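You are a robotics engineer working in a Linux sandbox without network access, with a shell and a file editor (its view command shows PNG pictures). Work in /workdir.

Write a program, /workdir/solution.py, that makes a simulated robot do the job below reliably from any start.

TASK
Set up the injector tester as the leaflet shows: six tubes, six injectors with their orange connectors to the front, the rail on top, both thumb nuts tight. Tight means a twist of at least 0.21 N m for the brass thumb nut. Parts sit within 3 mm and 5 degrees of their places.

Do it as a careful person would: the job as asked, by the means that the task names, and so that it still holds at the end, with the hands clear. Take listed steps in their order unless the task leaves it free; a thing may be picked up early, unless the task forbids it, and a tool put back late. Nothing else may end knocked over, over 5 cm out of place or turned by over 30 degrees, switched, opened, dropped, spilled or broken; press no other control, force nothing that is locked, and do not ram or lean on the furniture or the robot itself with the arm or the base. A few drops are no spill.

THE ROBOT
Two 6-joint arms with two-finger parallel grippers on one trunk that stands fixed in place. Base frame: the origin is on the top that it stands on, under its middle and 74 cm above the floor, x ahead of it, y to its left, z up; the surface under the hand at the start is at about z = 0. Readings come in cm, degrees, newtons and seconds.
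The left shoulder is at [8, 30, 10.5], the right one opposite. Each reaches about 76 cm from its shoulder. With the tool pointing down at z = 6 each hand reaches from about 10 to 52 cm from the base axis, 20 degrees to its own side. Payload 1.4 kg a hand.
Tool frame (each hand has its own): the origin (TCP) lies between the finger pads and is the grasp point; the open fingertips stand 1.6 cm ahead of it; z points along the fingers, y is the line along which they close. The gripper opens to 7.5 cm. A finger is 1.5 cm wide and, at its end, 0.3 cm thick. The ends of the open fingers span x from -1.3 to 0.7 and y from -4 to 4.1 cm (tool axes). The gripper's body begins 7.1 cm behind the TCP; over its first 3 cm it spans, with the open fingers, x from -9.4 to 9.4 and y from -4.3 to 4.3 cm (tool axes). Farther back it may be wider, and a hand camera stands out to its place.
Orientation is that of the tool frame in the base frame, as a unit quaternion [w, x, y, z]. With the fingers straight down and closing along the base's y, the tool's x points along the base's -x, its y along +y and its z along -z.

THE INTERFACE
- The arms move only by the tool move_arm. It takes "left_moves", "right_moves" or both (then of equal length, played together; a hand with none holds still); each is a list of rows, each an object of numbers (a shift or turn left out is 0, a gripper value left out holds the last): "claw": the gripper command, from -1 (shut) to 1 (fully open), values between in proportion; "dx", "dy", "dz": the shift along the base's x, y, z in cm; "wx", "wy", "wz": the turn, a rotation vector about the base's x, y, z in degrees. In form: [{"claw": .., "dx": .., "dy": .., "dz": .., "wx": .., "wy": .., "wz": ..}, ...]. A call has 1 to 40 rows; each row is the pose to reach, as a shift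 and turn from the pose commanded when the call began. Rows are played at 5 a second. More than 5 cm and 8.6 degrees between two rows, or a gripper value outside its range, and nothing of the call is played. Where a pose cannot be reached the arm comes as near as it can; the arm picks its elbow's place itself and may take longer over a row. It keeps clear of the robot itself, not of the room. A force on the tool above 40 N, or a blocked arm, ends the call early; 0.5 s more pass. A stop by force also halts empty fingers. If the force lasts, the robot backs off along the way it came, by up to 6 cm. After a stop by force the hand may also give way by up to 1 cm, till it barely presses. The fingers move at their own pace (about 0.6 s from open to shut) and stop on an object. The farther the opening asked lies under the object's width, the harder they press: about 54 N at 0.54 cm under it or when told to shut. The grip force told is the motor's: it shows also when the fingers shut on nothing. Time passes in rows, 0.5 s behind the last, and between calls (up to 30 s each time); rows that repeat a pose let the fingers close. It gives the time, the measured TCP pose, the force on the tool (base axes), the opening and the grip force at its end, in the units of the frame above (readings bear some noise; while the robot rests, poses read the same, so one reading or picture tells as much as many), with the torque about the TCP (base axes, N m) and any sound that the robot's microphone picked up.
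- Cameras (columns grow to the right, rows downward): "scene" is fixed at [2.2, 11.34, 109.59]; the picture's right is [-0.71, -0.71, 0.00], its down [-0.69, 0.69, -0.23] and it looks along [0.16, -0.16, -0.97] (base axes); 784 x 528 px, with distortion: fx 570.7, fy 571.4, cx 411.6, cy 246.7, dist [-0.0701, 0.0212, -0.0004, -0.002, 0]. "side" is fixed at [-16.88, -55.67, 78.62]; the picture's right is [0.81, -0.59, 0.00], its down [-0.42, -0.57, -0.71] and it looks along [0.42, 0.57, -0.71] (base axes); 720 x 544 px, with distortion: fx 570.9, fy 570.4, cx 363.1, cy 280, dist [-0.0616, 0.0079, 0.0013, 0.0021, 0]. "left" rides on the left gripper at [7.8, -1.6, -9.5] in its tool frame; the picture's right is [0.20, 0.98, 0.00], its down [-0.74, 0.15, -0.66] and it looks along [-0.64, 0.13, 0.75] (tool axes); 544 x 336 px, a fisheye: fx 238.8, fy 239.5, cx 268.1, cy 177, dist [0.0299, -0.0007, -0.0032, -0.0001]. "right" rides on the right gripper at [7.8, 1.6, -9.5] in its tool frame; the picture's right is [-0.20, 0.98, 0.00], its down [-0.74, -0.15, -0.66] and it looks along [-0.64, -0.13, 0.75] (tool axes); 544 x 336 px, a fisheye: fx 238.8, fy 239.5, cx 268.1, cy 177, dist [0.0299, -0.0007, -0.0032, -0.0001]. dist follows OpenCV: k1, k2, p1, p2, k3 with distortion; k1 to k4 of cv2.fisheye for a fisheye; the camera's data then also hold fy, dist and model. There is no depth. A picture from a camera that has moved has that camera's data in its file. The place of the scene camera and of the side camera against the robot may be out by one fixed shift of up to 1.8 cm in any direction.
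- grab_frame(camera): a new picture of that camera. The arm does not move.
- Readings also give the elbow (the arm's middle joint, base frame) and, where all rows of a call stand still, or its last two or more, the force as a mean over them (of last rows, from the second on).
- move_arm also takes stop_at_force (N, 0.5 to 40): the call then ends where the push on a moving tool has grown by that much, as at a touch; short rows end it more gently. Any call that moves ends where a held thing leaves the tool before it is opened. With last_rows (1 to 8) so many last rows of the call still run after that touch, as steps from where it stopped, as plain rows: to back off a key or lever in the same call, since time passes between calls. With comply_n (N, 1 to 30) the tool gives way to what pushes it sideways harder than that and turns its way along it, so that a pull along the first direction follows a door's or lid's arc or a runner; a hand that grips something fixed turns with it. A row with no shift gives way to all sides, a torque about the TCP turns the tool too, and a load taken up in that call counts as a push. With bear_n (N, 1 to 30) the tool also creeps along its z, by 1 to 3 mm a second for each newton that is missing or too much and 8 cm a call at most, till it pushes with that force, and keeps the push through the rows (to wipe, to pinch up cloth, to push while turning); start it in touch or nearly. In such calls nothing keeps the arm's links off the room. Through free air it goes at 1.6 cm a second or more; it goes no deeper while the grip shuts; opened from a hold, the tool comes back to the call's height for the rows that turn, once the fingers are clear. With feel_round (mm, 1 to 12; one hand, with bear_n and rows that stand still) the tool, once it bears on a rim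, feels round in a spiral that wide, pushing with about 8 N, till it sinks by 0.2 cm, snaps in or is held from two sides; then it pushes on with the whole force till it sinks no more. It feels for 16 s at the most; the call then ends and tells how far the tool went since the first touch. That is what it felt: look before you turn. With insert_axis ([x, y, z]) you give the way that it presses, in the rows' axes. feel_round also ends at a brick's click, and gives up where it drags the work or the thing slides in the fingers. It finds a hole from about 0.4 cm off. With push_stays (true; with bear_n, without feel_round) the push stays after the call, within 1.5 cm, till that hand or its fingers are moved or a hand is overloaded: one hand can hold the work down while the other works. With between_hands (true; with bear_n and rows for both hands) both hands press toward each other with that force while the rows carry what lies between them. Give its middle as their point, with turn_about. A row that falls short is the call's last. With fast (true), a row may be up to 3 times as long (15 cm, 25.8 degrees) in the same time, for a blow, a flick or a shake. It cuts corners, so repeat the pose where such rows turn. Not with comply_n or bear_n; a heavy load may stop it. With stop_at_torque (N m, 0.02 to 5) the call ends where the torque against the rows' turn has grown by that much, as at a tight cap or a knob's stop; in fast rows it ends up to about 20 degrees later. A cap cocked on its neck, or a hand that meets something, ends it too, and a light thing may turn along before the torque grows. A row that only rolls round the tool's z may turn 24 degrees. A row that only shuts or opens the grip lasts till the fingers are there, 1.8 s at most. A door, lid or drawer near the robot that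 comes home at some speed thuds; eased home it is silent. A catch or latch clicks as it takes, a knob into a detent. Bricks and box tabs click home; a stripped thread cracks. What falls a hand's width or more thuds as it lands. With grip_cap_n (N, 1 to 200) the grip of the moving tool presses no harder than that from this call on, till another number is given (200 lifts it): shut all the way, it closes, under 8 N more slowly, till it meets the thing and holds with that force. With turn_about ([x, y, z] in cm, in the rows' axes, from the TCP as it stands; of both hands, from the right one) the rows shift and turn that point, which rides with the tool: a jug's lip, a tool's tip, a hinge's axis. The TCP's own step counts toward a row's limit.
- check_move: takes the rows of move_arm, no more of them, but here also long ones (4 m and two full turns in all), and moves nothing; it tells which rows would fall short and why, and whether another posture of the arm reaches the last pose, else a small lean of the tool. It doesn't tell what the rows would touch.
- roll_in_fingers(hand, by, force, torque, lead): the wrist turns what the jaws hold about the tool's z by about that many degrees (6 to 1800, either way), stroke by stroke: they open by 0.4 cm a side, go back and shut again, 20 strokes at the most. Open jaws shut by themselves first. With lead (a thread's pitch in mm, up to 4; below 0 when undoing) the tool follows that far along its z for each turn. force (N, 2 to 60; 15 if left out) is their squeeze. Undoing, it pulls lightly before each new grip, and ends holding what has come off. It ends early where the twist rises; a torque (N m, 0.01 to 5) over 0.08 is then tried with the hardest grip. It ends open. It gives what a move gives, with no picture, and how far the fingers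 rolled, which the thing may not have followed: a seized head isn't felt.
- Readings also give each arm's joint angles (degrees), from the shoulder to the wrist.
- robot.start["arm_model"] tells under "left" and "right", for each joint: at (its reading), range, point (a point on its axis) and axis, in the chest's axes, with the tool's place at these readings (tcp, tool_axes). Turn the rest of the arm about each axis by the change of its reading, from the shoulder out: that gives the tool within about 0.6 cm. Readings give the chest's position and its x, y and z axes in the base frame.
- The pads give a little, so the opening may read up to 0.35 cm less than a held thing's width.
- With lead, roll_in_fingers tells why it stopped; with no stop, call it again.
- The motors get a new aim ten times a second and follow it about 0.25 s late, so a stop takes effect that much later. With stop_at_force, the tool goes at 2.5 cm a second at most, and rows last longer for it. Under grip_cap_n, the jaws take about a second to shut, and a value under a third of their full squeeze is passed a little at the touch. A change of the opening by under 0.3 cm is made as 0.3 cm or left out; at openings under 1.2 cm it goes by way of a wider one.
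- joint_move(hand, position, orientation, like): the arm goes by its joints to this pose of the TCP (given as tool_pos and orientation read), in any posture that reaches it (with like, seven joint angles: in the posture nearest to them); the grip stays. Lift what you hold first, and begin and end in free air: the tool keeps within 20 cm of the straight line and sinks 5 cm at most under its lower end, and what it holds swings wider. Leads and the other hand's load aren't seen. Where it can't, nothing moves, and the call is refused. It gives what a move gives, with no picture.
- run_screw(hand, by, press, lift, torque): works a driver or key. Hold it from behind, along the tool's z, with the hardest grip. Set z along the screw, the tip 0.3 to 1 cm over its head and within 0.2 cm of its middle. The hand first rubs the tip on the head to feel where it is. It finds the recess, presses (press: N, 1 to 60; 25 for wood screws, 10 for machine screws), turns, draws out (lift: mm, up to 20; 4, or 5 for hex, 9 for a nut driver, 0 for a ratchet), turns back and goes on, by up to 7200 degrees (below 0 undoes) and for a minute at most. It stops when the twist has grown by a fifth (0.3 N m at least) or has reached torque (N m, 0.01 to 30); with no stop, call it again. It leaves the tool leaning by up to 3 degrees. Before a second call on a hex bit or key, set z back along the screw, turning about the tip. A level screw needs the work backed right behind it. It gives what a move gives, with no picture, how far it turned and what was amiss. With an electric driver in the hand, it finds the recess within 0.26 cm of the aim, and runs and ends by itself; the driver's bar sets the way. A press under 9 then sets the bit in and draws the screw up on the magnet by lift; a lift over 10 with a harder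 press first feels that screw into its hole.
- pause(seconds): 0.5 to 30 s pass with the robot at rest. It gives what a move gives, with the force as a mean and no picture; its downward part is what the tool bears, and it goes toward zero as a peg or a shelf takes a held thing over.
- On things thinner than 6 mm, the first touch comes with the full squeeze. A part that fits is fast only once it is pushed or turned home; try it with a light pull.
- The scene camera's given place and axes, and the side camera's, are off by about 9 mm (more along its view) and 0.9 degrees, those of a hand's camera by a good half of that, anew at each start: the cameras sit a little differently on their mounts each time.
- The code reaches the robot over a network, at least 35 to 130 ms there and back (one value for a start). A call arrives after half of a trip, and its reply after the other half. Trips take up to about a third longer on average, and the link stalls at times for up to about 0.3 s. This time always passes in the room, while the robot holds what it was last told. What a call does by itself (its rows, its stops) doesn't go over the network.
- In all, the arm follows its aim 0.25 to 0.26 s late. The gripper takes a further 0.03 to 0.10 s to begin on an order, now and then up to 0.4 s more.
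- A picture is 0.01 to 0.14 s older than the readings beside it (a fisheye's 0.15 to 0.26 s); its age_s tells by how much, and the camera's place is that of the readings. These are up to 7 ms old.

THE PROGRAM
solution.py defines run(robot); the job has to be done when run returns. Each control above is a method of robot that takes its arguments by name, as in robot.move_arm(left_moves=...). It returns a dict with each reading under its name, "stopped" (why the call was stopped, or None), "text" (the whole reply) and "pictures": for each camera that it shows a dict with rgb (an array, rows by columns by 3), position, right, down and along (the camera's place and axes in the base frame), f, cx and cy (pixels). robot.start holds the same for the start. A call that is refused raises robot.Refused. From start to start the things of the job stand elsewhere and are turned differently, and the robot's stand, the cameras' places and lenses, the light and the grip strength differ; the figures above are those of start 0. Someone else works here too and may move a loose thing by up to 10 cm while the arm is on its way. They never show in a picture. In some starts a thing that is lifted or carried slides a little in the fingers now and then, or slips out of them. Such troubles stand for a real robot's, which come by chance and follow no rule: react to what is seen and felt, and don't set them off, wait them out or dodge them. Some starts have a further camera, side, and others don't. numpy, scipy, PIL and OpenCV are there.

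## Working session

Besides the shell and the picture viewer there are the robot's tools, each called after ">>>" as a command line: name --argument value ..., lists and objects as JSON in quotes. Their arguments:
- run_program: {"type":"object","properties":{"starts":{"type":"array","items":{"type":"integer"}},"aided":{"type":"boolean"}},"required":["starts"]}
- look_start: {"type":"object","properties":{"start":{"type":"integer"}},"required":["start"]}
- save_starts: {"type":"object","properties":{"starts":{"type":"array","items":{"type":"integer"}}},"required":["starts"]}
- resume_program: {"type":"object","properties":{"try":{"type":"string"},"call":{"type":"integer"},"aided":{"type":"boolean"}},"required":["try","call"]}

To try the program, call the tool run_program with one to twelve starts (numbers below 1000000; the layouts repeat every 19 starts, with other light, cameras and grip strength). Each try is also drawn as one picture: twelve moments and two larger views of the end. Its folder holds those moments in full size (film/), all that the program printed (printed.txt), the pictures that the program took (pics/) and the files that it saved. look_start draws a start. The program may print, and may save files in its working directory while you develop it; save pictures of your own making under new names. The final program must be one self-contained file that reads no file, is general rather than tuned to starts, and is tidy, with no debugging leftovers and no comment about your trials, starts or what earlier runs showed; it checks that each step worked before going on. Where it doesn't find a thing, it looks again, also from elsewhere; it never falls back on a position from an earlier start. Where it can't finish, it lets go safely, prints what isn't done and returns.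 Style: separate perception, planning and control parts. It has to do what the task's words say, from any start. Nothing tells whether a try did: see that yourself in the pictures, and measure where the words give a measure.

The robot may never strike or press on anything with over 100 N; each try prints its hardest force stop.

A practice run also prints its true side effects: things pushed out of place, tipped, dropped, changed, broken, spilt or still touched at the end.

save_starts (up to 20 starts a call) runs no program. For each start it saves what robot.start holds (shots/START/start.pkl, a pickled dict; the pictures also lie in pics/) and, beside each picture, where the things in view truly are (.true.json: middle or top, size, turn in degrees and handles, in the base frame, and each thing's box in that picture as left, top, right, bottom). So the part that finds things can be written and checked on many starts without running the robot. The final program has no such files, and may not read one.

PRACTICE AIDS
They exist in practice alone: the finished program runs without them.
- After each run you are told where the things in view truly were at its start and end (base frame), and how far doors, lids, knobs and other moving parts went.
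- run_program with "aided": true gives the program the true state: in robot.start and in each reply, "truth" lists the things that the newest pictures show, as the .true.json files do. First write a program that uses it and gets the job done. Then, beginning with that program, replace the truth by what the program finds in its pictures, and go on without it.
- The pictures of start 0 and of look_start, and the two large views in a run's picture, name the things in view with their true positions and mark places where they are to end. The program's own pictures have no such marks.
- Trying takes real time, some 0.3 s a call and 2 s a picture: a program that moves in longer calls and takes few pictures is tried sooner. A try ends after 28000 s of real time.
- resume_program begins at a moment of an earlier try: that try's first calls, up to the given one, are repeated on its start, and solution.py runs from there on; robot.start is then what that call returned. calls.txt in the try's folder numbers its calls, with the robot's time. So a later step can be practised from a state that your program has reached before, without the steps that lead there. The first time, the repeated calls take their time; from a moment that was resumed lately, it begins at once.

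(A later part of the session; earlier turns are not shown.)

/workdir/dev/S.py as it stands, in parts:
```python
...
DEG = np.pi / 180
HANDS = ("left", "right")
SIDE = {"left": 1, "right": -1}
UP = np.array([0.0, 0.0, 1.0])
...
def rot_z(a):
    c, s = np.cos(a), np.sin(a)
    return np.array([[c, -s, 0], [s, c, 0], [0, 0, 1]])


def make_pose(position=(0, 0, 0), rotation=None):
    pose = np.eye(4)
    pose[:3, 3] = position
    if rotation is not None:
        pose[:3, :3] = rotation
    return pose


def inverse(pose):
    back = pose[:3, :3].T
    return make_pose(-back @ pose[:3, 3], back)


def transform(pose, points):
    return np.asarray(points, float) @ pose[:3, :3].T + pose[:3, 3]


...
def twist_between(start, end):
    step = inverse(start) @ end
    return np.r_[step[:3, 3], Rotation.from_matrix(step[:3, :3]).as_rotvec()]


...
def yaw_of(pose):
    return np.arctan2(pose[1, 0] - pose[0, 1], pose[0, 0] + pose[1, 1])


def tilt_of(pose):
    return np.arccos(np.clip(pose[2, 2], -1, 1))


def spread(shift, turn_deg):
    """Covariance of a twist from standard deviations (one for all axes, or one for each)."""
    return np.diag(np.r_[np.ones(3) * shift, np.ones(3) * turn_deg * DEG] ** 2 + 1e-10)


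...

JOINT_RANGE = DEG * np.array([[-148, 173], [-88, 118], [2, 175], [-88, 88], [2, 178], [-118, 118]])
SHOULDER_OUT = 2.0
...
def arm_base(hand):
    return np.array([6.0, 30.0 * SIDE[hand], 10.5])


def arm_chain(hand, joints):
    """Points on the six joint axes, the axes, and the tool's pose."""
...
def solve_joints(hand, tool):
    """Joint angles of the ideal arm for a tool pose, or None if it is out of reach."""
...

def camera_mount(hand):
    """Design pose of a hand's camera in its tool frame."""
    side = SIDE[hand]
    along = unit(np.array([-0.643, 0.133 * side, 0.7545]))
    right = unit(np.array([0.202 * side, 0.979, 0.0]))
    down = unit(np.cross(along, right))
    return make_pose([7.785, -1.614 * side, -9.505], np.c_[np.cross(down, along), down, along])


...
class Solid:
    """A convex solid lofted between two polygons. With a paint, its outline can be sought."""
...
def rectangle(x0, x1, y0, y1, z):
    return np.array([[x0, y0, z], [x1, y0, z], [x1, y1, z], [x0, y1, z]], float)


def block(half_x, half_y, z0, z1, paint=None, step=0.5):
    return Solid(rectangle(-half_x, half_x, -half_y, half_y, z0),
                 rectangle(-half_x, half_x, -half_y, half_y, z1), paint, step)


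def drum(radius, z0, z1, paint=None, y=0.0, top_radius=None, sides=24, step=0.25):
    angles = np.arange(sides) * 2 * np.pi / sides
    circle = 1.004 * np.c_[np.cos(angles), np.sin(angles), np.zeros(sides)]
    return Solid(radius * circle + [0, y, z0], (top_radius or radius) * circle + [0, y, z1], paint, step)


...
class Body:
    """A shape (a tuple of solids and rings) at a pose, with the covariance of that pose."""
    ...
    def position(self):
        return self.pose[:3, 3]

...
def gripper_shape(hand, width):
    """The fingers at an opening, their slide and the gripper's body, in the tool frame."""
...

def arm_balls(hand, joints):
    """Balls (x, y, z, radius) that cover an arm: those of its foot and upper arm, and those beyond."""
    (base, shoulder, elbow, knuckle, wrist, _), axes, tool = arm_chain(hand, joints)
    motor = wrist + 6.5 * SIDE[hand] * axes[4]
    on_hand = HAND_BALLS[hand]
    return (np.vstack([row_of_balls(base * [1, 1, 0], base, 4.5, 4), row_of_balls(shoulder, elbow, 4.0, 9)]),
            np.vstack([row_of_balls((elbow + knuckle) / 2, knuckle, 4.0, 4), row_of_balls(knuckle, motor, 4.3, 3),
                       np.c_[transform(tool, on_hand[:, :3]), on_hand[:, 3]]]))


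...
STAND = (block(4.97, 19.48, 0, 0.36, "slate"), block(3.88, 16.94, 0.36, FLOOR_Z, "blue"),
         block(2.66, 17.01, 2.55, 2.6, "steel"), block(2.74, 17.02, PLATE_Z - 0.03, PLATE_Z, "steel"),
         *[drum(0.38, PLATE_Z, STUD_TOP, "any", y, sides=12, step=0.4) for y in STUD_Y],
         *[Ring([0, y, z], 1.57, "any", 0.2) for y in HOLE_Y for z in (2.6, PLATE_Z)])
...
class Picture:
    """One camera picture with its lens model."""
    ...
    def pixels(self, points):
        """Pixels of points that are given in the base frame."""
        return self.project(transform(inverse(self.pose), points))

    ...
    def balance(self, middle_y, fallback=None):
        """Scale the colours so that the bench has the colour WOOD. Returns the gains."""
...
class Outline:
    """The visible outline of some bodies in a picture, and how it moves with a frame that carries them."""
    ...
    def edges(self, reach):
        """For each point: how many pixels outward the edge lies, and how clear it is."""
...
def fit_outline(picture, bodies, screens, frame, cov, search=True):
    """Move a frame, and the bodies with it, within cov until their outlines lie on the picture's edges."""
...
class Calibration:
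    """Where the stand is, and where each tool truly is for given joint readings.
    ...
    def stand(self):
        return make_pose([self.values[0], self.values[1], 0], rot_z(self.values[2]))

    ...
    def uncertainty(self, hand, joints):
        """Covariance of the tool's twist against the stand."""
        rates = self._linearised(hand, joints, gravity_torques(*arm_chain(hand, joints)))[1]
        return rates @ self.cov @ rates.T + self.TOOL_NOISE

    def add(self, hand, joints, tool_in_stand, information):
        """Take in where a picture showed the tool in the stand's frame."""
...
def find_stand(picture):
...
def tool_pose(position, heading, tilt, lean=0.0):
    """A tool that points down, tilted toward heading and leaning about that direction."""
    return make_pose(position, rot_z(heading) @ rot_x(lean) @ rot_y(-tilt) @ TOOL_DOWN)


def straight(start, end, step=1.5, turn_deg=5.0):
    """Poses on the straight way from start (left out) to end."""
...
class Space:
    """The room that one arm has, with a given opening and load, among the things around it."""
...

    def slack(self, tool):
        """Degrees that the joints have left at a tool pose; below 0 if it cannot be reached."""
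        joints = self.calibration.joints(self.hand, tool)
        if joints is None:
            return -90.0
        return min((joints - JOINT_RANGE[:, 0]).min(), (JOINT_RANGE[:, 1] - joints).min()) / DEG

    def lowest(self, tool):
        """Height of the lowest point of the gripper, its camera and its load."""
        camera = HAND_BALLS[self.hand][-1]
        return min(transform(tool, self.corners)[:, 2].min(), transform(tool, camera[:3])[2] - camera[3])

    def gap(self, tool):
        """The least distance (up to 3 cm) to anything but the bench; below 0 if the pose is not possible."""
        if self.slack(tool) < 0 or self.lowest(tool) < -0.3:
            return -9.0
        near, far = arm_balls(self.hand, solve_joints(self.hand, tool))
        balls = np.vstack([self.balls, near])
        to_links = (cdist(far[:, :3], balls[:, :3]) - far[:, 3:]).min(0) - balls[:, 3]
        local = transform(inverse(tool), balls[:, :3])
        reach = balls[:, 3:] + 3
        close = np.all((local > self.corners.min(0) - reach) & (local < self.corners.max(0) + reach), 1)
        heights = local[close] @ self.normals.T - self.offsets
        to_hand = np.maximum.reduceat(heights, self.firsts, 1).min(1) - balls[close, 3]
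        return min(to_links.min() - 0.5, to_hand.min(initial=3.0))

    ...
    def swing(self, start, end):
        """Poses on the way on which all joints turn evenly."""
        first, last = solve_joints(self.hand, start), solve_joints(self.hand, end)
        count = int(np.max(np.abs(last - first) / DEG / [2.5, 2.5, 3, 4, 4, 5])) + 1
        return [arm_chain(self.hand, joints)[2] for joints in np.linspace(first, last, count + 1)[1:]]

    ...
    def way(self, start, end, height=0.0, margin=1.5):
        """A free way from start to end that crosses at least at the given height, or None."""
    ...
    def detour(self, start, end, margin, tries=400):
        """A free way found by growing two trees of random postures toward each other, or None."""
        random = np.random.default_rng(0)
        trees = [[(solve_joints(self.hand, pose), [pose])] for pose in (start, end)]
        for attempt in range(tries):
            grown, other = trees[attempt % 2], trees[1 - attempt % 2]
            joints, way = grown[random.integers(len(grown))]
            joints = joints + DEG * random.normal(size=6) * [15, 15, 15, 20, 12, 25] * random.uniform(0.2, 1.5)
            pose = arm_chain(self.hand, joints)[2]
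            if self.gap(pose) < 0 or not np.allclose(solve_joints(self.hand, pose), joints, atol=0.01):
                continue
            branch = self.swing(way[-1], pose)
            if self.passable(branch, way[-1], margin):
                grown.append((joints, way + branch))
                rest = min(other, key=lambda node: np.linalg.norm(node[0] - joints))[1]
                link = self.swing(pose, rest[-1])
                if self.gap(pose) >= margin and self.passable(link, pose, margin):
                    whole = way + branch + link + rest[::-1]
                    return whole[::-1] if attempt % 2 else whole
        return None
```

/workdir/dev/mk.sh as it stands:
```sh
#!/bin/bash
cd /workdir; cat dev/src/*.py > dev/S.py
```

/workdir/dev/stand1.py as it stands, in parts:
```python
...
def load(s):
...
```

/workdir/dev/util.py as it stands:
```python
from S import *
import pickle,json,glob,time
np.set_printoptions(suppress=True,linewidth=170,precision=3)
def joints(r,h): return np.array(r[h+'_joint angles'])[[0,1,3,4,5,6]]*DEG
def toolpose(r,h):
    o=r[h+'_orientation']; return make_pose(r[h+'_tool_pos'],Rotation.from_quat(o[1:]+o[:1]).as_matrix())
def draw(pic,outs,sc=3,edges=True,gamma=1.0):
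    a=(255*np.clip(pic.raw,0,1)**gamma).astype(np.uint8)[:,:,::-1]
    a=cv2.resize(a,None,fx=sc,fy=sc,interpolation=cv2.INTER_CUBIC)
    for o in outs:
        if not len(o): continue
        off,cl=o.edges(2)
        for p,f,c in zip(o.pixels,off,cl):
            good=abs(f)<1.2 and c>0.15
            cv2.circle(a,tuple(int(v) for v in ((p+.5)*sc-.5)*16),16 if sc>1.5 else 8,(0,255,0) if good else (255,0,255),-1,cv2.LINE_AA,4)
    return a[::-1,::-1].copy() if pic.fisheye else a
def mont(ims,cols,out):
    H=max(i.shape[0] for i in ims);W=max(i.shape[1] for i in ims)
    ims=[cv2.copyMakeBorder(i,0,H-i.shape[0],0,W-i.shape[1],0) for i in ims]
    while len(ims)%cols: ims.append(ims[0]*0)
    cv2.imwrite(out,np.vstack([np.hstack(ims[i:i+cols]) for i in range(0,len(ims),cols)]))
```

```bash
cd /workdir/dev; df -h /workdir | tail -1; cat > src/70_arm.py <<'E'
# ======================================================================================
# Control: the arms
# ======================================================================================

class Trouble(Exception):
    """A step did not work as planned."""


FULL_WIDTH = 7.5


class Arm:
    """One arm: its readings, its true pose by the calibration, and its moves."""

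    def __init__(self, rig, hand):
        self.rig, self.hand = rig, hand
        self.mount = camera_mount(hand)
        self.load = None

    def reading(self, name):
        return np.array(self.rig.readings[f"{self.hand}_{name}"], float)

    @property
    def reported(self):
        """The tool's pose as the motors tell it."""
        return make_pose(self.reading("tool_pos"),
                         Rotation.from_quat(np.roll(self.reading("orientation"), -1)).as_matrix())

    @property
    def joints(self):
        joints = solve_joints(self.hand, self.reported)
        return DEG * np.delete(self.reading("joint angles"), 2) if joints is None else joints

    @property
    def tool(self):
        return self.rig.calibration.tool(self.hand, self.joints)

    @property
    def width(self):
        return float(self.reading("gripper_width"))

    @property
    def force(self):
        return self.reading("wrist_force")

    def gripper(self, tool):
        return Body(gripper_shape(self.hand, round(self.width, 1)), tool)

    def play(self, rows, **options):
        """One call of move_arm. Returns why it stopped early, or None."""
        self.rig.readings = self.rig.robot.move_arm(**{f"{self.hand}_moves": rows}, **options)
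        return self.rig.readings["stopped"]

    def aim(self, tool):
        """The pose that the motors have to report for the tool to truly be at a pose."""
        joints = self.rig.calibration.joints(self.hand, tool)
        if joints is None:
            raise Trouble("a pose is out of reach")
        return arm_chain(self.hand, joints)[2]

    def rows(self, aims):
        """Rows that lead from the reported pose through the aims."""
        start = self.reported
        steps = [np.r_[aim[:3, 3] - start[:3, 3], start[:3, :3] @ twist_between(start, aim)[3:] / DEG]
                 for aim in aims]
        return [dict(zip(("dx", "dy", "dz", "wx", "wy", "wz"), step.tolist())) for step in steps]

    def follow(self, poses, **options):
        """Lead the tool through poses and let it come to rest. Returns why it stopped early, or None."""
        aims = [self.reported]
        for pose in poses:
            aims += straight(aims[-1], self.aim(pose), 3.0, 6.5)
        aims = aims[1:]
        while aims:
            now, aims = straight(self.reported, aims[0], 4.5, 8.0) + aims[1:36], aims[36:]
            stopped = self.play(self.rows(now if aims else now + now[-1:]), **options)
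            miss = twist_between(self.reported, now[-1])
            if stopped or np.linalg.norm(miss[:3]) > 2.0 or np.linalg.norm(miss[3:]) > 6 * DEG:
                return stopped or "the arm fell short"
        return None

    def move(self, poses):
        """Lead the tool through free poses."""
        stopped = self.follow(poses)
        if stopped:
            raise Trouble(f"the {self.hand} arm stopped: {stopped}")

    def move_to(self, pose):
        self.move(straight(self.tool, pose))

    def open(self, width=FULL_WIDTH, **options):
        self.play([{"claw": float(np.clip(2 * width / FULL_WIDTH - 1, -1, 1))}] * 2, **options)


class Rig:
    """The robot: its two arms, their calibration and its cameras."""

    def __init__(self, robot):
        self.robot, self.readings = robot, robot.start
        self.calibration = Calibration(np.eye(4))
        self.arms = {hand: Arm(self, hand) for hand in HANDS}
        self.gains = {}

    def other(self, arm):
        return next(other for other in self.arms.values() if other is not arm)

    def picture(self, camera, pose=None):
        """A new picture with balanced colours; pose is where the camera truly is, if that is known."""
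        picture = Picture(self.robot.grab_frame(camera=camera)["pictures"][camera])
        if pose is not None:
            picture.pose = pose
        self.gains[camera] = picture.balance(self.calibration.stand[1, 3], self.gains.get(camera))
        return picture

    def space(self, arm, obstacles, width=None, load=None):
        """The room that an arm has beside the other one."""
        other = self.other(arm)
        return Space(arm.hand, self.calibration, [*obstacles, other.gripper(other.tool)],
                     np.vstack(arm_balls(other.hand, other.joints)), arm.width if width is None else width, load)


E
cat > hook.py <<'E'


# ---- dev hook ----
import pickle as _pk, time as _tm, traceback as _tb, os as _os
np.set_printoptions(suppress=True,linewidth=170,precision=2)
class _H: log=[]; notes=[]; npic=0; ncall=0; truth=None; replay=None; out='.'; k=0
def note(*a):
    s=f'[{_H.ncall}] '+' '.join(f'{x:.2f}' if isinstance(x,(float,np.floating)) else str(x) for x in a); _H.notes.append(s)
def tw(a,b):
    t=twist_between(a,b); return np.r_[t[:3],t[3:]/DEG]
def pz(p): return np.r_[p[:3,3],yaw_of(p)/DEG,tilt_of(p)/DEG]
def overlay(tag,pic,bodies,screens=(),sc=2):
    a=cv2.resize((255*np.clip(pic.colours,0,1)).astype(np.uint8)[:,:,::-1],None,fx=sc,fy=sc,interpolation=cv2.INTER_CUBIC)
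    o=Outline(pic,bodies,screens,np.eye(4))
    if len(o):
        for p,f,c in zip(o.pixels,*o.edges(2)):
            cv2.circle(a,tuple(int(v) for v in ((p+.5)*sc-.5)*16),10,(0,255,0) if abs(f)<1.2 and c>.15 else (255,0,255),-1,cv2.LINE_AA,4)
    _H.k+=1
    cv2.imwrite(f'{_H.out}/o{_H.ncall:04d}_{tag}.jpg',a[::-1,::-1] if pic.fisheye else a,[1,85])
class _Proxy:
    def __init__(s,robot): s._r=robot; s.start=robot.start; s.Refused=robot.Refused; s._keep('start',{},robot.start,0)
    def _keep(s,name,kw,r,dt):
        r=dict(r); 
        if r.get('pictures'): r['pictures']={c:{**p,'rgb':cv2.imencode('.png',np.asarray(p['rgb']))[1]} for c,p in r['pictures'].items()}
        if r.get('truth'): _H.truth=r['truth']
        _H.log.append((name,kw,r,dt))
    def __getattr__(s,name):
        f=getattr(s._r,name)
        def g(**kw):
            t=_tm.time(); r=f(**kw); _H.ncall+=1; s._keep(name,kw,r,_tm.time()-t); return r
        return g
_run=run
def run(robot):
    t=_tm.time()
    try: _run(_Proxy(robot))
    except Exception: note(_tb.format_exc()); print(_tb.format_exc()[-700:])
    finally:
        note('calls',_H.ncall,'real',_tm.time()-t,'in calls',sum(x[3] for x in _H.log))
        open(f'{_H.out}/notes.txt','w').write('\n'.join(_H.notes)+'\n')
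        if not _H.replay: _pk.dump(_H.log,open('log.pkl','wb'))
        print(_H.notes[-1])
E
cat > p4.py <<'E'
def view_pose(hand, point, heading, tilt, lean, distance, aside=25 * DEG):
    tool = tool_pose(point, heading, tilt, lean)
    return tool @ make_pose(distance * np.array([np.sin(aside), 0, -np.cos(aside)]) - camera_mount(hand)[:3, 3])
ROUGH={'measuring tube':(drum(1.5,-5,5),),'fuel injector':(block(.95,1.7,-3.4,3.4),),'red fuel rail':(block(16.8,1.3,-2,2),),'brass thumb nut':(drum(1.4,-1,1),),'injector holder':(block(7.5,5.75,-1.1,1.1),)}
def run(robot):
    rig=Rig(robot); rng=np.random.default_rng(0)
    st=find_stand(rig.picture('scene')); rig.calibration=cal=Calibration(st.pose)
    things=[(t['name'],Body(ROUGH[t['name']],make_pose(t['centre'],rot_z(t['yaw']*DEG)))) for t in robot.start['truth'] if t['name'] in ROUGH]
    LEAF=(Solid(rectangle(20,40,-24,24,0),rectangle(30,40,-24,24,27)),)
    def obst(): return [Body(STAND,cal.stand),Body(LEAF,cal.stand)]+[b for _,b in things]
    def go(arm,pose,h=11.5):
        w=rig.space(arm,obst()).way(arm.tool,pose,h)
        if w is None: note('no way');return False
        arm.move(w);return True
    def look(arm,tag):
        p=rig.picture(arm.hand,arm.tool@arm.mount); tool=arm.tool; cov=cal.uncertainty(arm.hand,arm.joints)
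        scr=[arm.gripper(tool)]+[b for _,b in things]
        m=max((fit_outline(p,[Body(STAND,cal.stand)],scr,tool,cov*k) for k in (1,.4)),key=lambda m:m.quality)
        seen=tool@inverse(m.pose)@tool
        if m.count>150 and m.quality>.45:
            cal.add(arm.hand,arm.joints,inverse(cal.stand)@seen,m.information); 
        note(tag,arm.hand,m.count,m.quality,tw(tool,seen),pz(cal.stand))
        V.append(dict(tag=tag,h=arm.hand,q=arm.joints,call=_H.ncall,w=arm.width))
        return p
    V=[]
    for arm in rig.arms.values():
        h=arm.hand; p=rig.picture(h); p.pose=T=arm.mount
        m=fit_outline(p,[arm.gripper(np.eye(4))],[],T,spread(np.array([.3,.3,.55]),.35)); arm.mount=T@inverse(m.pose)@T; note('mount',m.quality,tw(T,arm.mount))
        go(arm,tool_pose([8,SIDE[h]*58,27],SIDE[h]*88*DEG,32*DEG))
    rig.picture('scene');V.append(dict(tag='scene',call=_H.ncall))
    try:
      for arm in rig.arms.values():
        h=arm.hand
        def cands(point,n,dist,tilt,dh=40,lean=20,low=11.5,aside=(15,30),dy=0):
            sp=rig.space(arm,obst());d=point-arm_base(h);out=[]
            for _ in range(3000):
                c=view_pose(h,point+[0,rng.uniform(-dy,dy),0],np.arctan2(d[1],d[0])+DEG*rng.uniform(-dh,dh),DEG*rng.uniform(*tilt),DEG*rng.uniform(-lean,lean),rng.uniform(*dist),DEG*rng.uniform(*aside))
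                if sp.slack(c)>5 and sp.lowest(c)>low and sp.gap(c)>(2.9 if low>5 else 1.5): out.append(c)
                if len(out)>=n: break
            return out
        for k in range(7):
            cs=cands(cal.stand[:3,3]+3*UP,30,(28,34),(10,40),10,3,14) if k==0 else cands(cal.stand[:3,3]+3*UP,30,(20,36),(0,45),70,25,dy=6)
            go(arm,max(cs,key=lambda c:np.linalg.slogdet(cal.uncertainty(h,cal.joints(h,c)))[1])); look(arm,'cal')
        done={}
        for name,b in things:
            if name!='red fuel rail' and (b.position[1]-cal.stand[1,3])*SIDE[h]<0: continue
            done[name]=done.get(name,0)+1
            if done[name]>2: continue
            pts=[transform(b.pose,[x,0,0]) for x in (-14,0,14)] if 'rail' in name else [b.position+(3*UP if 'tube' in name else 0)]
            for pt in pts:
                big='holder' in name
                cs=cands(pt,2 if 'rail' in name else 3,(16,22) if big else (9,15),(-10,25),100,15,1.5,(10,40))+cands(pt,1 if 'rail' in name else 3,(16,22) if big else (7,13),(25,55),100,10,1.5,(10,45))
                for c in cs:
                    if go(arm,c): look(arm,name)
        go(arm,tool_pose([8,SIDE[h]*58,27],SIDE[h]*88*DEG,32*DEG))
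    finally:
        for v in V:
            if 'h' in v: v['tool']=cal.tool(v['h'],v['q']);v['mount']=rig.arms[v['h']].mount
        _pk.dump((V,cal.stand),open('views.pkl','wb'))
E
./mk.sh; cat S.py p4.py hook.py > ../solution.py
```

```text
/dev/vda        252G  1.8G   80G   3% /
```

>>> run_program --starts '[1]' --aided true

```text
start 1: the program ran to its end; ended at 198 s after 65 calls; force stops 0; side effects: none; picture: runs/005_start1/film.png
truly, at the start (base frame, cm): measuring tube middle [20.3, 22.6, 5.0], turned -126.0 degrees; fuel injector middle [26.6, -25.2, 4.0], turned -83.0 degrees; measuring tube middle [27.7, 33.5, 5.0], turned -116.0 degrees; fuel injector middle [27.2, -30.2, 4.0], turned -83.0 degrees; measuring tube middle [15.8, 34.4, 5.0], turned 81.0 degrees; fuel injector middle [27.9, -35.2, 4.0], turned -83.0 degrees; measuring tube middle [40.2, 27.4, 5.0], turned 157.0 degrees; fuel injector middle [33.1, -24.4, 4.0], turned -83.0 degrees; measuring tube middle [46.0, 34.2, 5.0], turned -76.0 degrees; fuel injector middle [33.7, -29.4, 4.0], turned -83.0 degrees; measuring tube middle [34.4, 47.6, 5.0], turned -75.0 degrees; fuel injector middle [34.3, -34.3, 4.0], turned -83.0 degrees; red fuel rail middle [45.9, 5.5, 2.1], turned -85.0 degrees; brass thumb nut middle [48.0, 25.8, 1.0], turned -120.0 degrees; brass thumb nut middle [40.9, -21.4, 1.0], turned -86.0 degrees; injector holder middle [31.0, -29.7, 1.1], turned -83.0 degrees
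truly, at the end (base frame, cm): measuring tube middle [20.3, 22.6, 5.0], turned -126.0 degrees; fuel injector middle [26.6, -25.2, 4.0], turned -83.0 degrees; measuring tube middle [27.7, 33.5, 5.0], turned -116.0 degrees; fuel injector middle [27.2, -30.2, 4.0], turned -83.0 degrees; measuring tube middle [15.8, 34.4, 5.0], turned 81.0 degrees; fuel injector middle [27.9, -35.2, 4.0], turned -83.0 degrees; measuring tube middle [40.2, 27.4, 5.0], turned 157.0 degrees; fuel injector middle [33.1, -24.4, 4.0], turned -83.0 degrees; measuring tube middle [46.0, 34.2, 5.0], turned -76.0 degrees; fuel injector middle [33.7, -29.4, 4.0], turned -83.0 degrees; measuring tube middle [34.4, 47.6, 5.0], turned -75.0 degrees; fuel injector middle [34.3, -34.3, 4.0], turned -83.0 degrees; red fuel rail middle [45.9, 5.5, 2.1], turned -85.0 degrees; brass thumb nut middle [48.0, 25.8, 1.0], turned -120.0 degrees; brass thumb nut middle [40.9, -21.4, 1.0], turned -86.0 degrees; leaflet middle [63.3, -4.0, 13.3], turned -98.0 degrees
sp.slack(c)>5 and sp.lowest(c)>low and sp.gap(c)>(2.9 if low>5 else 1.5): out.append(c)
                                              ~~~~~~^^^
  File "solution.py", line 803, in gap
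    near, far = arm_balls(self.hand, solve_joints(self.hand, tool))
                ~~~~~~~~~^^^^^^^^^^^^^^^^^^^^^^^^^^^^^^^^^^^^^^^^^^
  File "solution.py", line 330, in arm_balls
    (base, shoulder, elbow, knuckle, wrist, _), axes, tool = arm_chain(hand, joints)
                                                             ~~~~~~~~~^^^^^^^^^^^^^^
  File "solution.py", line 122, in arm_chain
    turn = rot_z(-side * joints[0])
                         ~~~~~~^^^
TypeError: 'NoneType' object is not subscriptable

[65] calls 65 real 108.95 in calls 98.76
```

```bash
cd /workdir/dev; python3 - <<'E'
import re
def sub(f,a,b):
    s=open(f).read(); assert a in s,(f,a); open(f,'w').write(s.replace(a,b))
sub('src/10_kin.py','[2, 175]','[26, 175]')
sub('src/25_models.py','def arm_balls(hand, joints):','def arm_balls(hand, joints, tool):')
sub('src/25_models.py','axes, tool = arm_chain(hand, joints)','axes, _ = arm_chain(hand, joints)')
sub('src/70_arm.py','arm_balls(other.hand, other.joints)), arm.width','arm_balls(other.hand, other.joints, other.tool)),\n                     arm.width')
f='src/60_space.py'
sub(f,'''    def slack(self, tool):
        """Degrees that the joints have left at a tool pose; below 0 if it cannot be reached."""
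        joints = self.calibration.joints(self.hand, tool)
        if joints is None:
            return -90.0
        return min((joints - JOINT_RANGE[:, 0]).min(), (JOINT_RANGE[:, 1] - joints).min()) / DEG
''','''    def joints(self, tool):
        return self.calibration.joints(self.hand, tool)

    def slack(self, tool):
        return joint_slack(self.joints(tool))
''')
sub(f,'''        if self.slack(tool) < 0 or self.lowest(tool) < -0.3:
            return -9.0
        near, far = arm_balls(self.hand, solve_joints(self.hand, tool))''','''        joints = self.joints(tool)
        if joint_slack(joints) < 0 or self.lowest(tool) < -0.3:
            return -9.0
        near, far = arm_balls(self.hand, joints, tool)''')
sub(f,'solve_joints(self.hand, start), solve_joints(self.hand, end)','self.joints(start), self.joints(end)')
sub(f,'arm_chain(self.hand, joints)[2]','self.calibration.tool(self.hand, joints)')
sub(f,'solve_joints(self.hand, pose)','self.joints(pose)')
sub('src/10_kin.py','def camera_mount','''def joint_slack(joints):
    """Degrees that the joints have left; below 0 if one is past its end or there are no such joints."""
    if joints is None:
        return -90.0
    return min((joints - JOINT_RANGE[:, 0]).min(), (JOINT_RANGE[:, 1] - joints).min()) / DEG


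def camera_mount''')
E
cat > ed.py <<'E'
def sub(f,a,b):
    f=f if '/' in f or f.endswith('.py') else __import__('glob').glob(f'/workdir/dev/src/{f}*')[0]
    s=open(f).read(); assert a in s,(f,a); open(f,'w').write(s.replace(a,b))
E
cat ../runs/005_start1/notes.txt | head -14;./mk.sh; cat S.py p4.py hook.py > ../solution.py
```

```text
[2] mount 0.93 [ 0.3   0.44 -0.31 -0.26  0.08 -0.18]
[5] mount 0.91 [ 0.34  0.26  0.08 -0.11 -0.16 -0.07]
[11] cal left 479 0.84 [-1.54  1.25 -0.3  -0.2   1.79  0.98] [30.34  4.9   0.    0.62  0.  ]
[13] cal left 852 0.93 [-0.09  0.06  0.18 -0.53  0.37  0.41] [30.2   5.08  0.    0.14  0.  ]
[15] cal left 581 0.92 [-0.11 -0.08  0.11 -0.12 -0.23  0.02] [30.24  5.11  0.    0.12  0.  ]
[17] cal left 733 0.92 [-0.13 -0.09  0.01  0.17 -0.05  0.14] [30.21  5.07  0.    0.07  0.  ]
[20] cal left 717 0.83 [ 0.07  0.1   0.02  0.33 -0.2  -0.3 ] [30.2   5.04  0.    0.23  0.  ]
[23] cal left 689 0.91 [-0.06  0.01 -0.01 -0.01 -0.1   0.02] [30.19  5.03  0.    0.24  0.  ]
[26] cal left 457 0.71 [ 0.05  0.02 -0.   -0.07  0.11 -0.22] [30.19  5.04  0.    0.21  0.  ]
[29] measuring tube left 241 0.94 [-0.15 -0.21 -0.01  0.03 -0.04 -0.07] [30.13  5.01  0.    0.33  0.  ]
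[31] measuring tube left 206 0.88 [-0.01 -0.07  0.02 -0.01 -0.02 -0.04] [30.11  5.01  0.    0.35  0.  ]
[33] measuring tube left 226 0.90 [ 0.08 -0.05  0.01  0.08  0.06  0.02] [30.1   5.03  0.    0.35  0.  ]
[35] measuring tube left 429 0.84 [-0.04  0.04  0.    0.12 -0.01 -0.1 ] [30.1   5.03  0.    0.36  0.  ]
[37] measuring tube left 103 0.70 [ 0.15 -0.04 -0.04  0.04 -0.1   0.1 ] [30.1   5.03  0.    0.36  0.  ]
```

>>> run_program --starts '[1,7]' --aided true

```text
start 1: the program ran to its end; ended at 459 s after 144 calls; force stops 0; side effects: none; picture: runs/006_start1/film.png
truly, at the start (base frame, cm): measuring tube middle [20.3, 22.6, 5.0], turned -126.0 degrees; fuel injector middle [26.6, -25.2, 4.0], turned -83.0 degrees; measuring tube middle [27.7, 33.5, 5.0], turned -116.0 degrees; fuel injector middle [27.2, -30.2, 4.0], turned -83.0 degrees; measuring tube middle [15.8, 34.4, 5.0], turned 81.0 degrees; fuel injector middle [27.9, -35.2, 4.0], turned -83.0 degrees; measuring tube middle [40.2, 27.4, 5.0], turned 157.0 degrees; fuel injector middle [33.1, -24.4, 4.0], turned -83.0 degrees; measuring tube middle [46.0, 34.2, 5.0], turned -76.0 degrees; fuel injector middle [33.7, -29.4, 4.0], turned -83.0 degrees; measuring tube middle [34.4, 47.6, 5.0], turned -75.0 degrees; fuel injector middle [34.3, -34.3, 4.0], turned -83.0 degrees; red fuel rail middle [45.9, 5.5, 2.1], turned -85.0 degrees; brass thumb nut middle [48.0, 25.8, 1.0], turned -120.0 degrees; brass thumb nut middle [40.9, -21.4, 1.0], turned -86.0 degrees; injector holder middle [31.0, -29.7, 1.1], turned -83.0 degrees
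truly, at the end (base frame, cm): measuring tube middle [20.3, 22.6, 5.0], turned -126.0 degrees; fuel injector middle [26.6, -25.2, 4.0], turned -83.0 degrees; measuring tube middle [27.7, 33.5, 5.0], turned -116.0 degrees; fuel injector middle [27.2, -30.2, 4.0], turned -83.0 degrees; measuring tube middle [15.8, 34.4, 5.0], turned 81.0 degrees; fuel injector middle [27.9, -35.2, 4.0], turned -83.0 degrees; measuring tube middle [40.2, 27.4, 5.0], turned 157.0 degrees; fuel injector middle [33.1, -24.4, 4.0], turned -83.0 degrees; measuring tube middle [46.0, 34.2, 5.0], turned -76.0 degrees; fuel injector middle [33.7, -29.4, 4.0], turned -83.0 degrees; measuring tube middle [34.4, 47.6, 5.0], turned -75.0 degrees; fuel injector middle [34.3, -34.3, 4.0], turned -83.0 degrees; red fuel rail middle [45.9, 5.5, 2.1], turned -85.0 degrees; brass thumb nut middle [48.0, 25.8, 1.0], turned -120.0 degrees; brass thumb nut middle [40.9, -21.4, 1.0], turned -86.0 degrees
[144] calls 144 real 266.13 in calls 233.34

start 7: the program ran to its end; ended at 443 s after 149 calls; force stops 0; side effects: none; picture: runs/006_start7/film.png
truly, at the start (base frame, cm): measuring tube middle [20.7, 20.0, 5.0], turned -90.0 degrees; fuel injector middle [25.8, -22.0, 4.0], turned -121.0 degrees; measuring tube middle [20.6, 25.9, 5.0], turned -116.0 degrees; fuel injector middle [23.2, -26.3, 4.0], turned -121.0 degrees; measuring tube middle [21.5, 35.3, 5.0], turned -78.0 degrees; fuel injector middle [20.6, -30.6, 4.0], turned -121.0 degrees; measuring tube middle [27.5, 32.0, 5.0], turned -98.0 degrees; fuel injector middle [31.3, -25.4, 4.0], turned -121.0 degrees; measuring tube middle [30.4, 39.2, 5.0], turned -76.0 degrees; fuel injector middle [28.8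, -29.7, 4.0], turned -121.0 degrees; measuring tube middle [23.3, 44.6, 5.0], turned -107.0 degrees; fuel injector middle [26.2, -33.9, 4.0], turned -121.0 degrees; red fuel rail middle [45.8, 11.5, 2.1], turned -89.0 degrees; brass thumb nut middle [41.5, 36.2, 1.0], turned -132.0 degrees; brass thumb nut middle [42.4, -24.8, 1.0], turned -58.0 degrees; injector holder middle [26.4, -28.3, 1.1], turned -121.0 degrees
truly, at the end (base frame, cm): measuring tube middle [20.7, 20.0, 5.0], turned -90.0 degrees; fuel injector middle [25.8, -22.0, 4.0], turned -121.0 degrees; measuring tube middle [20.6, 25.9, 5.0], turned -116.0 degrees; fuel injector middle [23.2, -26.3, 4.0], turned -121.0 degrees; measuring tube middle [21.5, 35.3, 5.0], turned -78.0 degrees; fuel injector middle [20.6, -30.6, 4.0], turned -121.0 degrees; measuring tube middle [27.5, 32.0, 5.0], turned -98.0 degrees; fuel injector middle [31.3, -25.4, 4.0], turned -121.0 degrees; measuring tube middle [30.4, 39.2, 5.0], turned -76.0 degrees; fuel injector middle [28.8, -29.7, 4.0], turned -121.0 degrees; measuring tube middle [23.3, 44.6, 5.0], turned -107.0 degrees; fuel injector middle [26.2, -33.9, 4.0], turned -121.0 degrees; red fuel rail middle [45.8, 11.5, 2.1], turned -89.0 degrees; brass thumb nut middle [41.5, 36.2, 1.0], turned -132.0 degrees; brass thumb nut middle [42.4, -24.8, 1.0], turned -58.0 degrees; injector holder middle [26.4, -28.3, 1.1], turned -121.0 degrees
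[149] calls 149 real 256.30 in calls 224.73
```

```bash
cd /workdir/dev; ls -l --time-style=full-iso ../runs/006_start*/notes.txt; cat >> util.py <<'E'
def getpic(r):
    c,p=list(r['pictures'].items())[0]; return Picture({**p,'rgb':cv2.imdecode(p['rgb'],1)})
def views(run):
    L=pickle.load(open(f'/workdir/runs/{run}/log.pkl','rb'));V,stand=pickle.load(open(f'/workdir/runs/{run}/views.pkl','rb'));g={}
    for v in V:
        v['pic']=p=getpic(L[v['call']][2]);v['truth']=L[0][2]['truth'];v['stand']=stand;v['run']=run
        if 'h' in v: p.pose=v['tool']@v['mount']
        g[v.get('h')]=v['gain']=p.balance(stand[1,3],g.get(v.get('h')))
    return V
def crop(pic,pt,half,out=300,ols=()):
    c=pic.pixels(np.array(pt,float));r=half*pic.focal[0]/np.linalg.norm(pt-pic.pose[:3,3]);sc=out/2/r;sg=-1 if pic.fisheye else 1
    M=np.array([[sg*sc,0,out/2-sg*sc*c[0]],[0,sg*sc,out/2-sg*sc*c[1]]])
    a=cv2.warpAffine((255*np.clip(pic.colours,0,1)).astype(np.uint8)[:,:,::-1],M,(out,out),flags=cv2.INTER_CUBIC)
    for o in ols:
        if len(o):
            for p,f,c in zip(o.pixels,*o.edges(2)): cv2.circle(a,tuple(int(v) for v in 16*(M@[*p,1])),10,(0,255,0) if abs(f)<1.2 and c>.15 else (255,0,255),-1,cv2.LINE_AA,4)
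    return a
E
cat > t0.py <<'E'
from util import *
V=views('006_start1')+views('006_start7')
ims=[]
for name,half,n in (('measuring tube',6,5),('fuel injector',3.6,10),('brass thumb nut',2.2,5)):
    vs=[v for v in V if v['tag']==name]
    for v in vs[1::len(vs)//n][:n]:
        p=v['pic'];c=min((np.array(t['centre']) for t in v['truth'] if t['name']==name),key=lambda c:np.linalg.norm(c-transform(p.pose,[0,-2,11])))
        ims.append(crop(p,c+[0,0,.8*(half>3)],half,280))
mont(ims,5,'../v/a.png')
print(np.array([v['gain'] for v in V])[::8].round(2).tolist())
E
python3 t0.py
```

```text
-rw-r--r-- 1 agent agent 5991 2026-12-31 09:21:16.240028150 +0000 ../runs/006_start1/notes.txt
-rw-r--r-- 1 agent agent 6378 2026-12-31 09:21:06.822358202 +0000 ../runs/006_start7/notes.txt
[[0.9599999785423279, 0.9300000071525574, 0.8500000238418579], [1.440000057220459, 1.340000033378601, 1.25], [1.3700000047683716, 1.2799999713897705, 1.190000057220459], [1.3600000143051147, 1.2699999809265137, 1.1699999570846558], [1.2799999713897705, 1.190000057220459, 1.1100000143051147], [1.190000057220459, 1.1200000047683716, 1.0499999523162842], [1.3700000047683716, 1.2699999809265137, 1.190000057220459], [1.2100000381469727, 1.1399999856948853, 1.0800000429153442], [1.1299999952316284, 1.0299999713897705, 0.949999988079071], [1.190000057220459, 1.090000033378601, 1.0099999904632568], [1.4299999475479126, 1.3200000524520874, 1.2200000286102295], [1.2300000190734863, 1.1299999952316284, 1.0499999523162842], [1.1399999856948853, 1.1100000143051147, 1.0700000524520874], [1.1299999952316284, 1.100000023841858, 1.059999942779541], [1.090000033378601, 1.0499999523162842, 1.0199999809265137], [1.0700000524520874, 1.0299999713897705, 0.9900000095367432]]
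```

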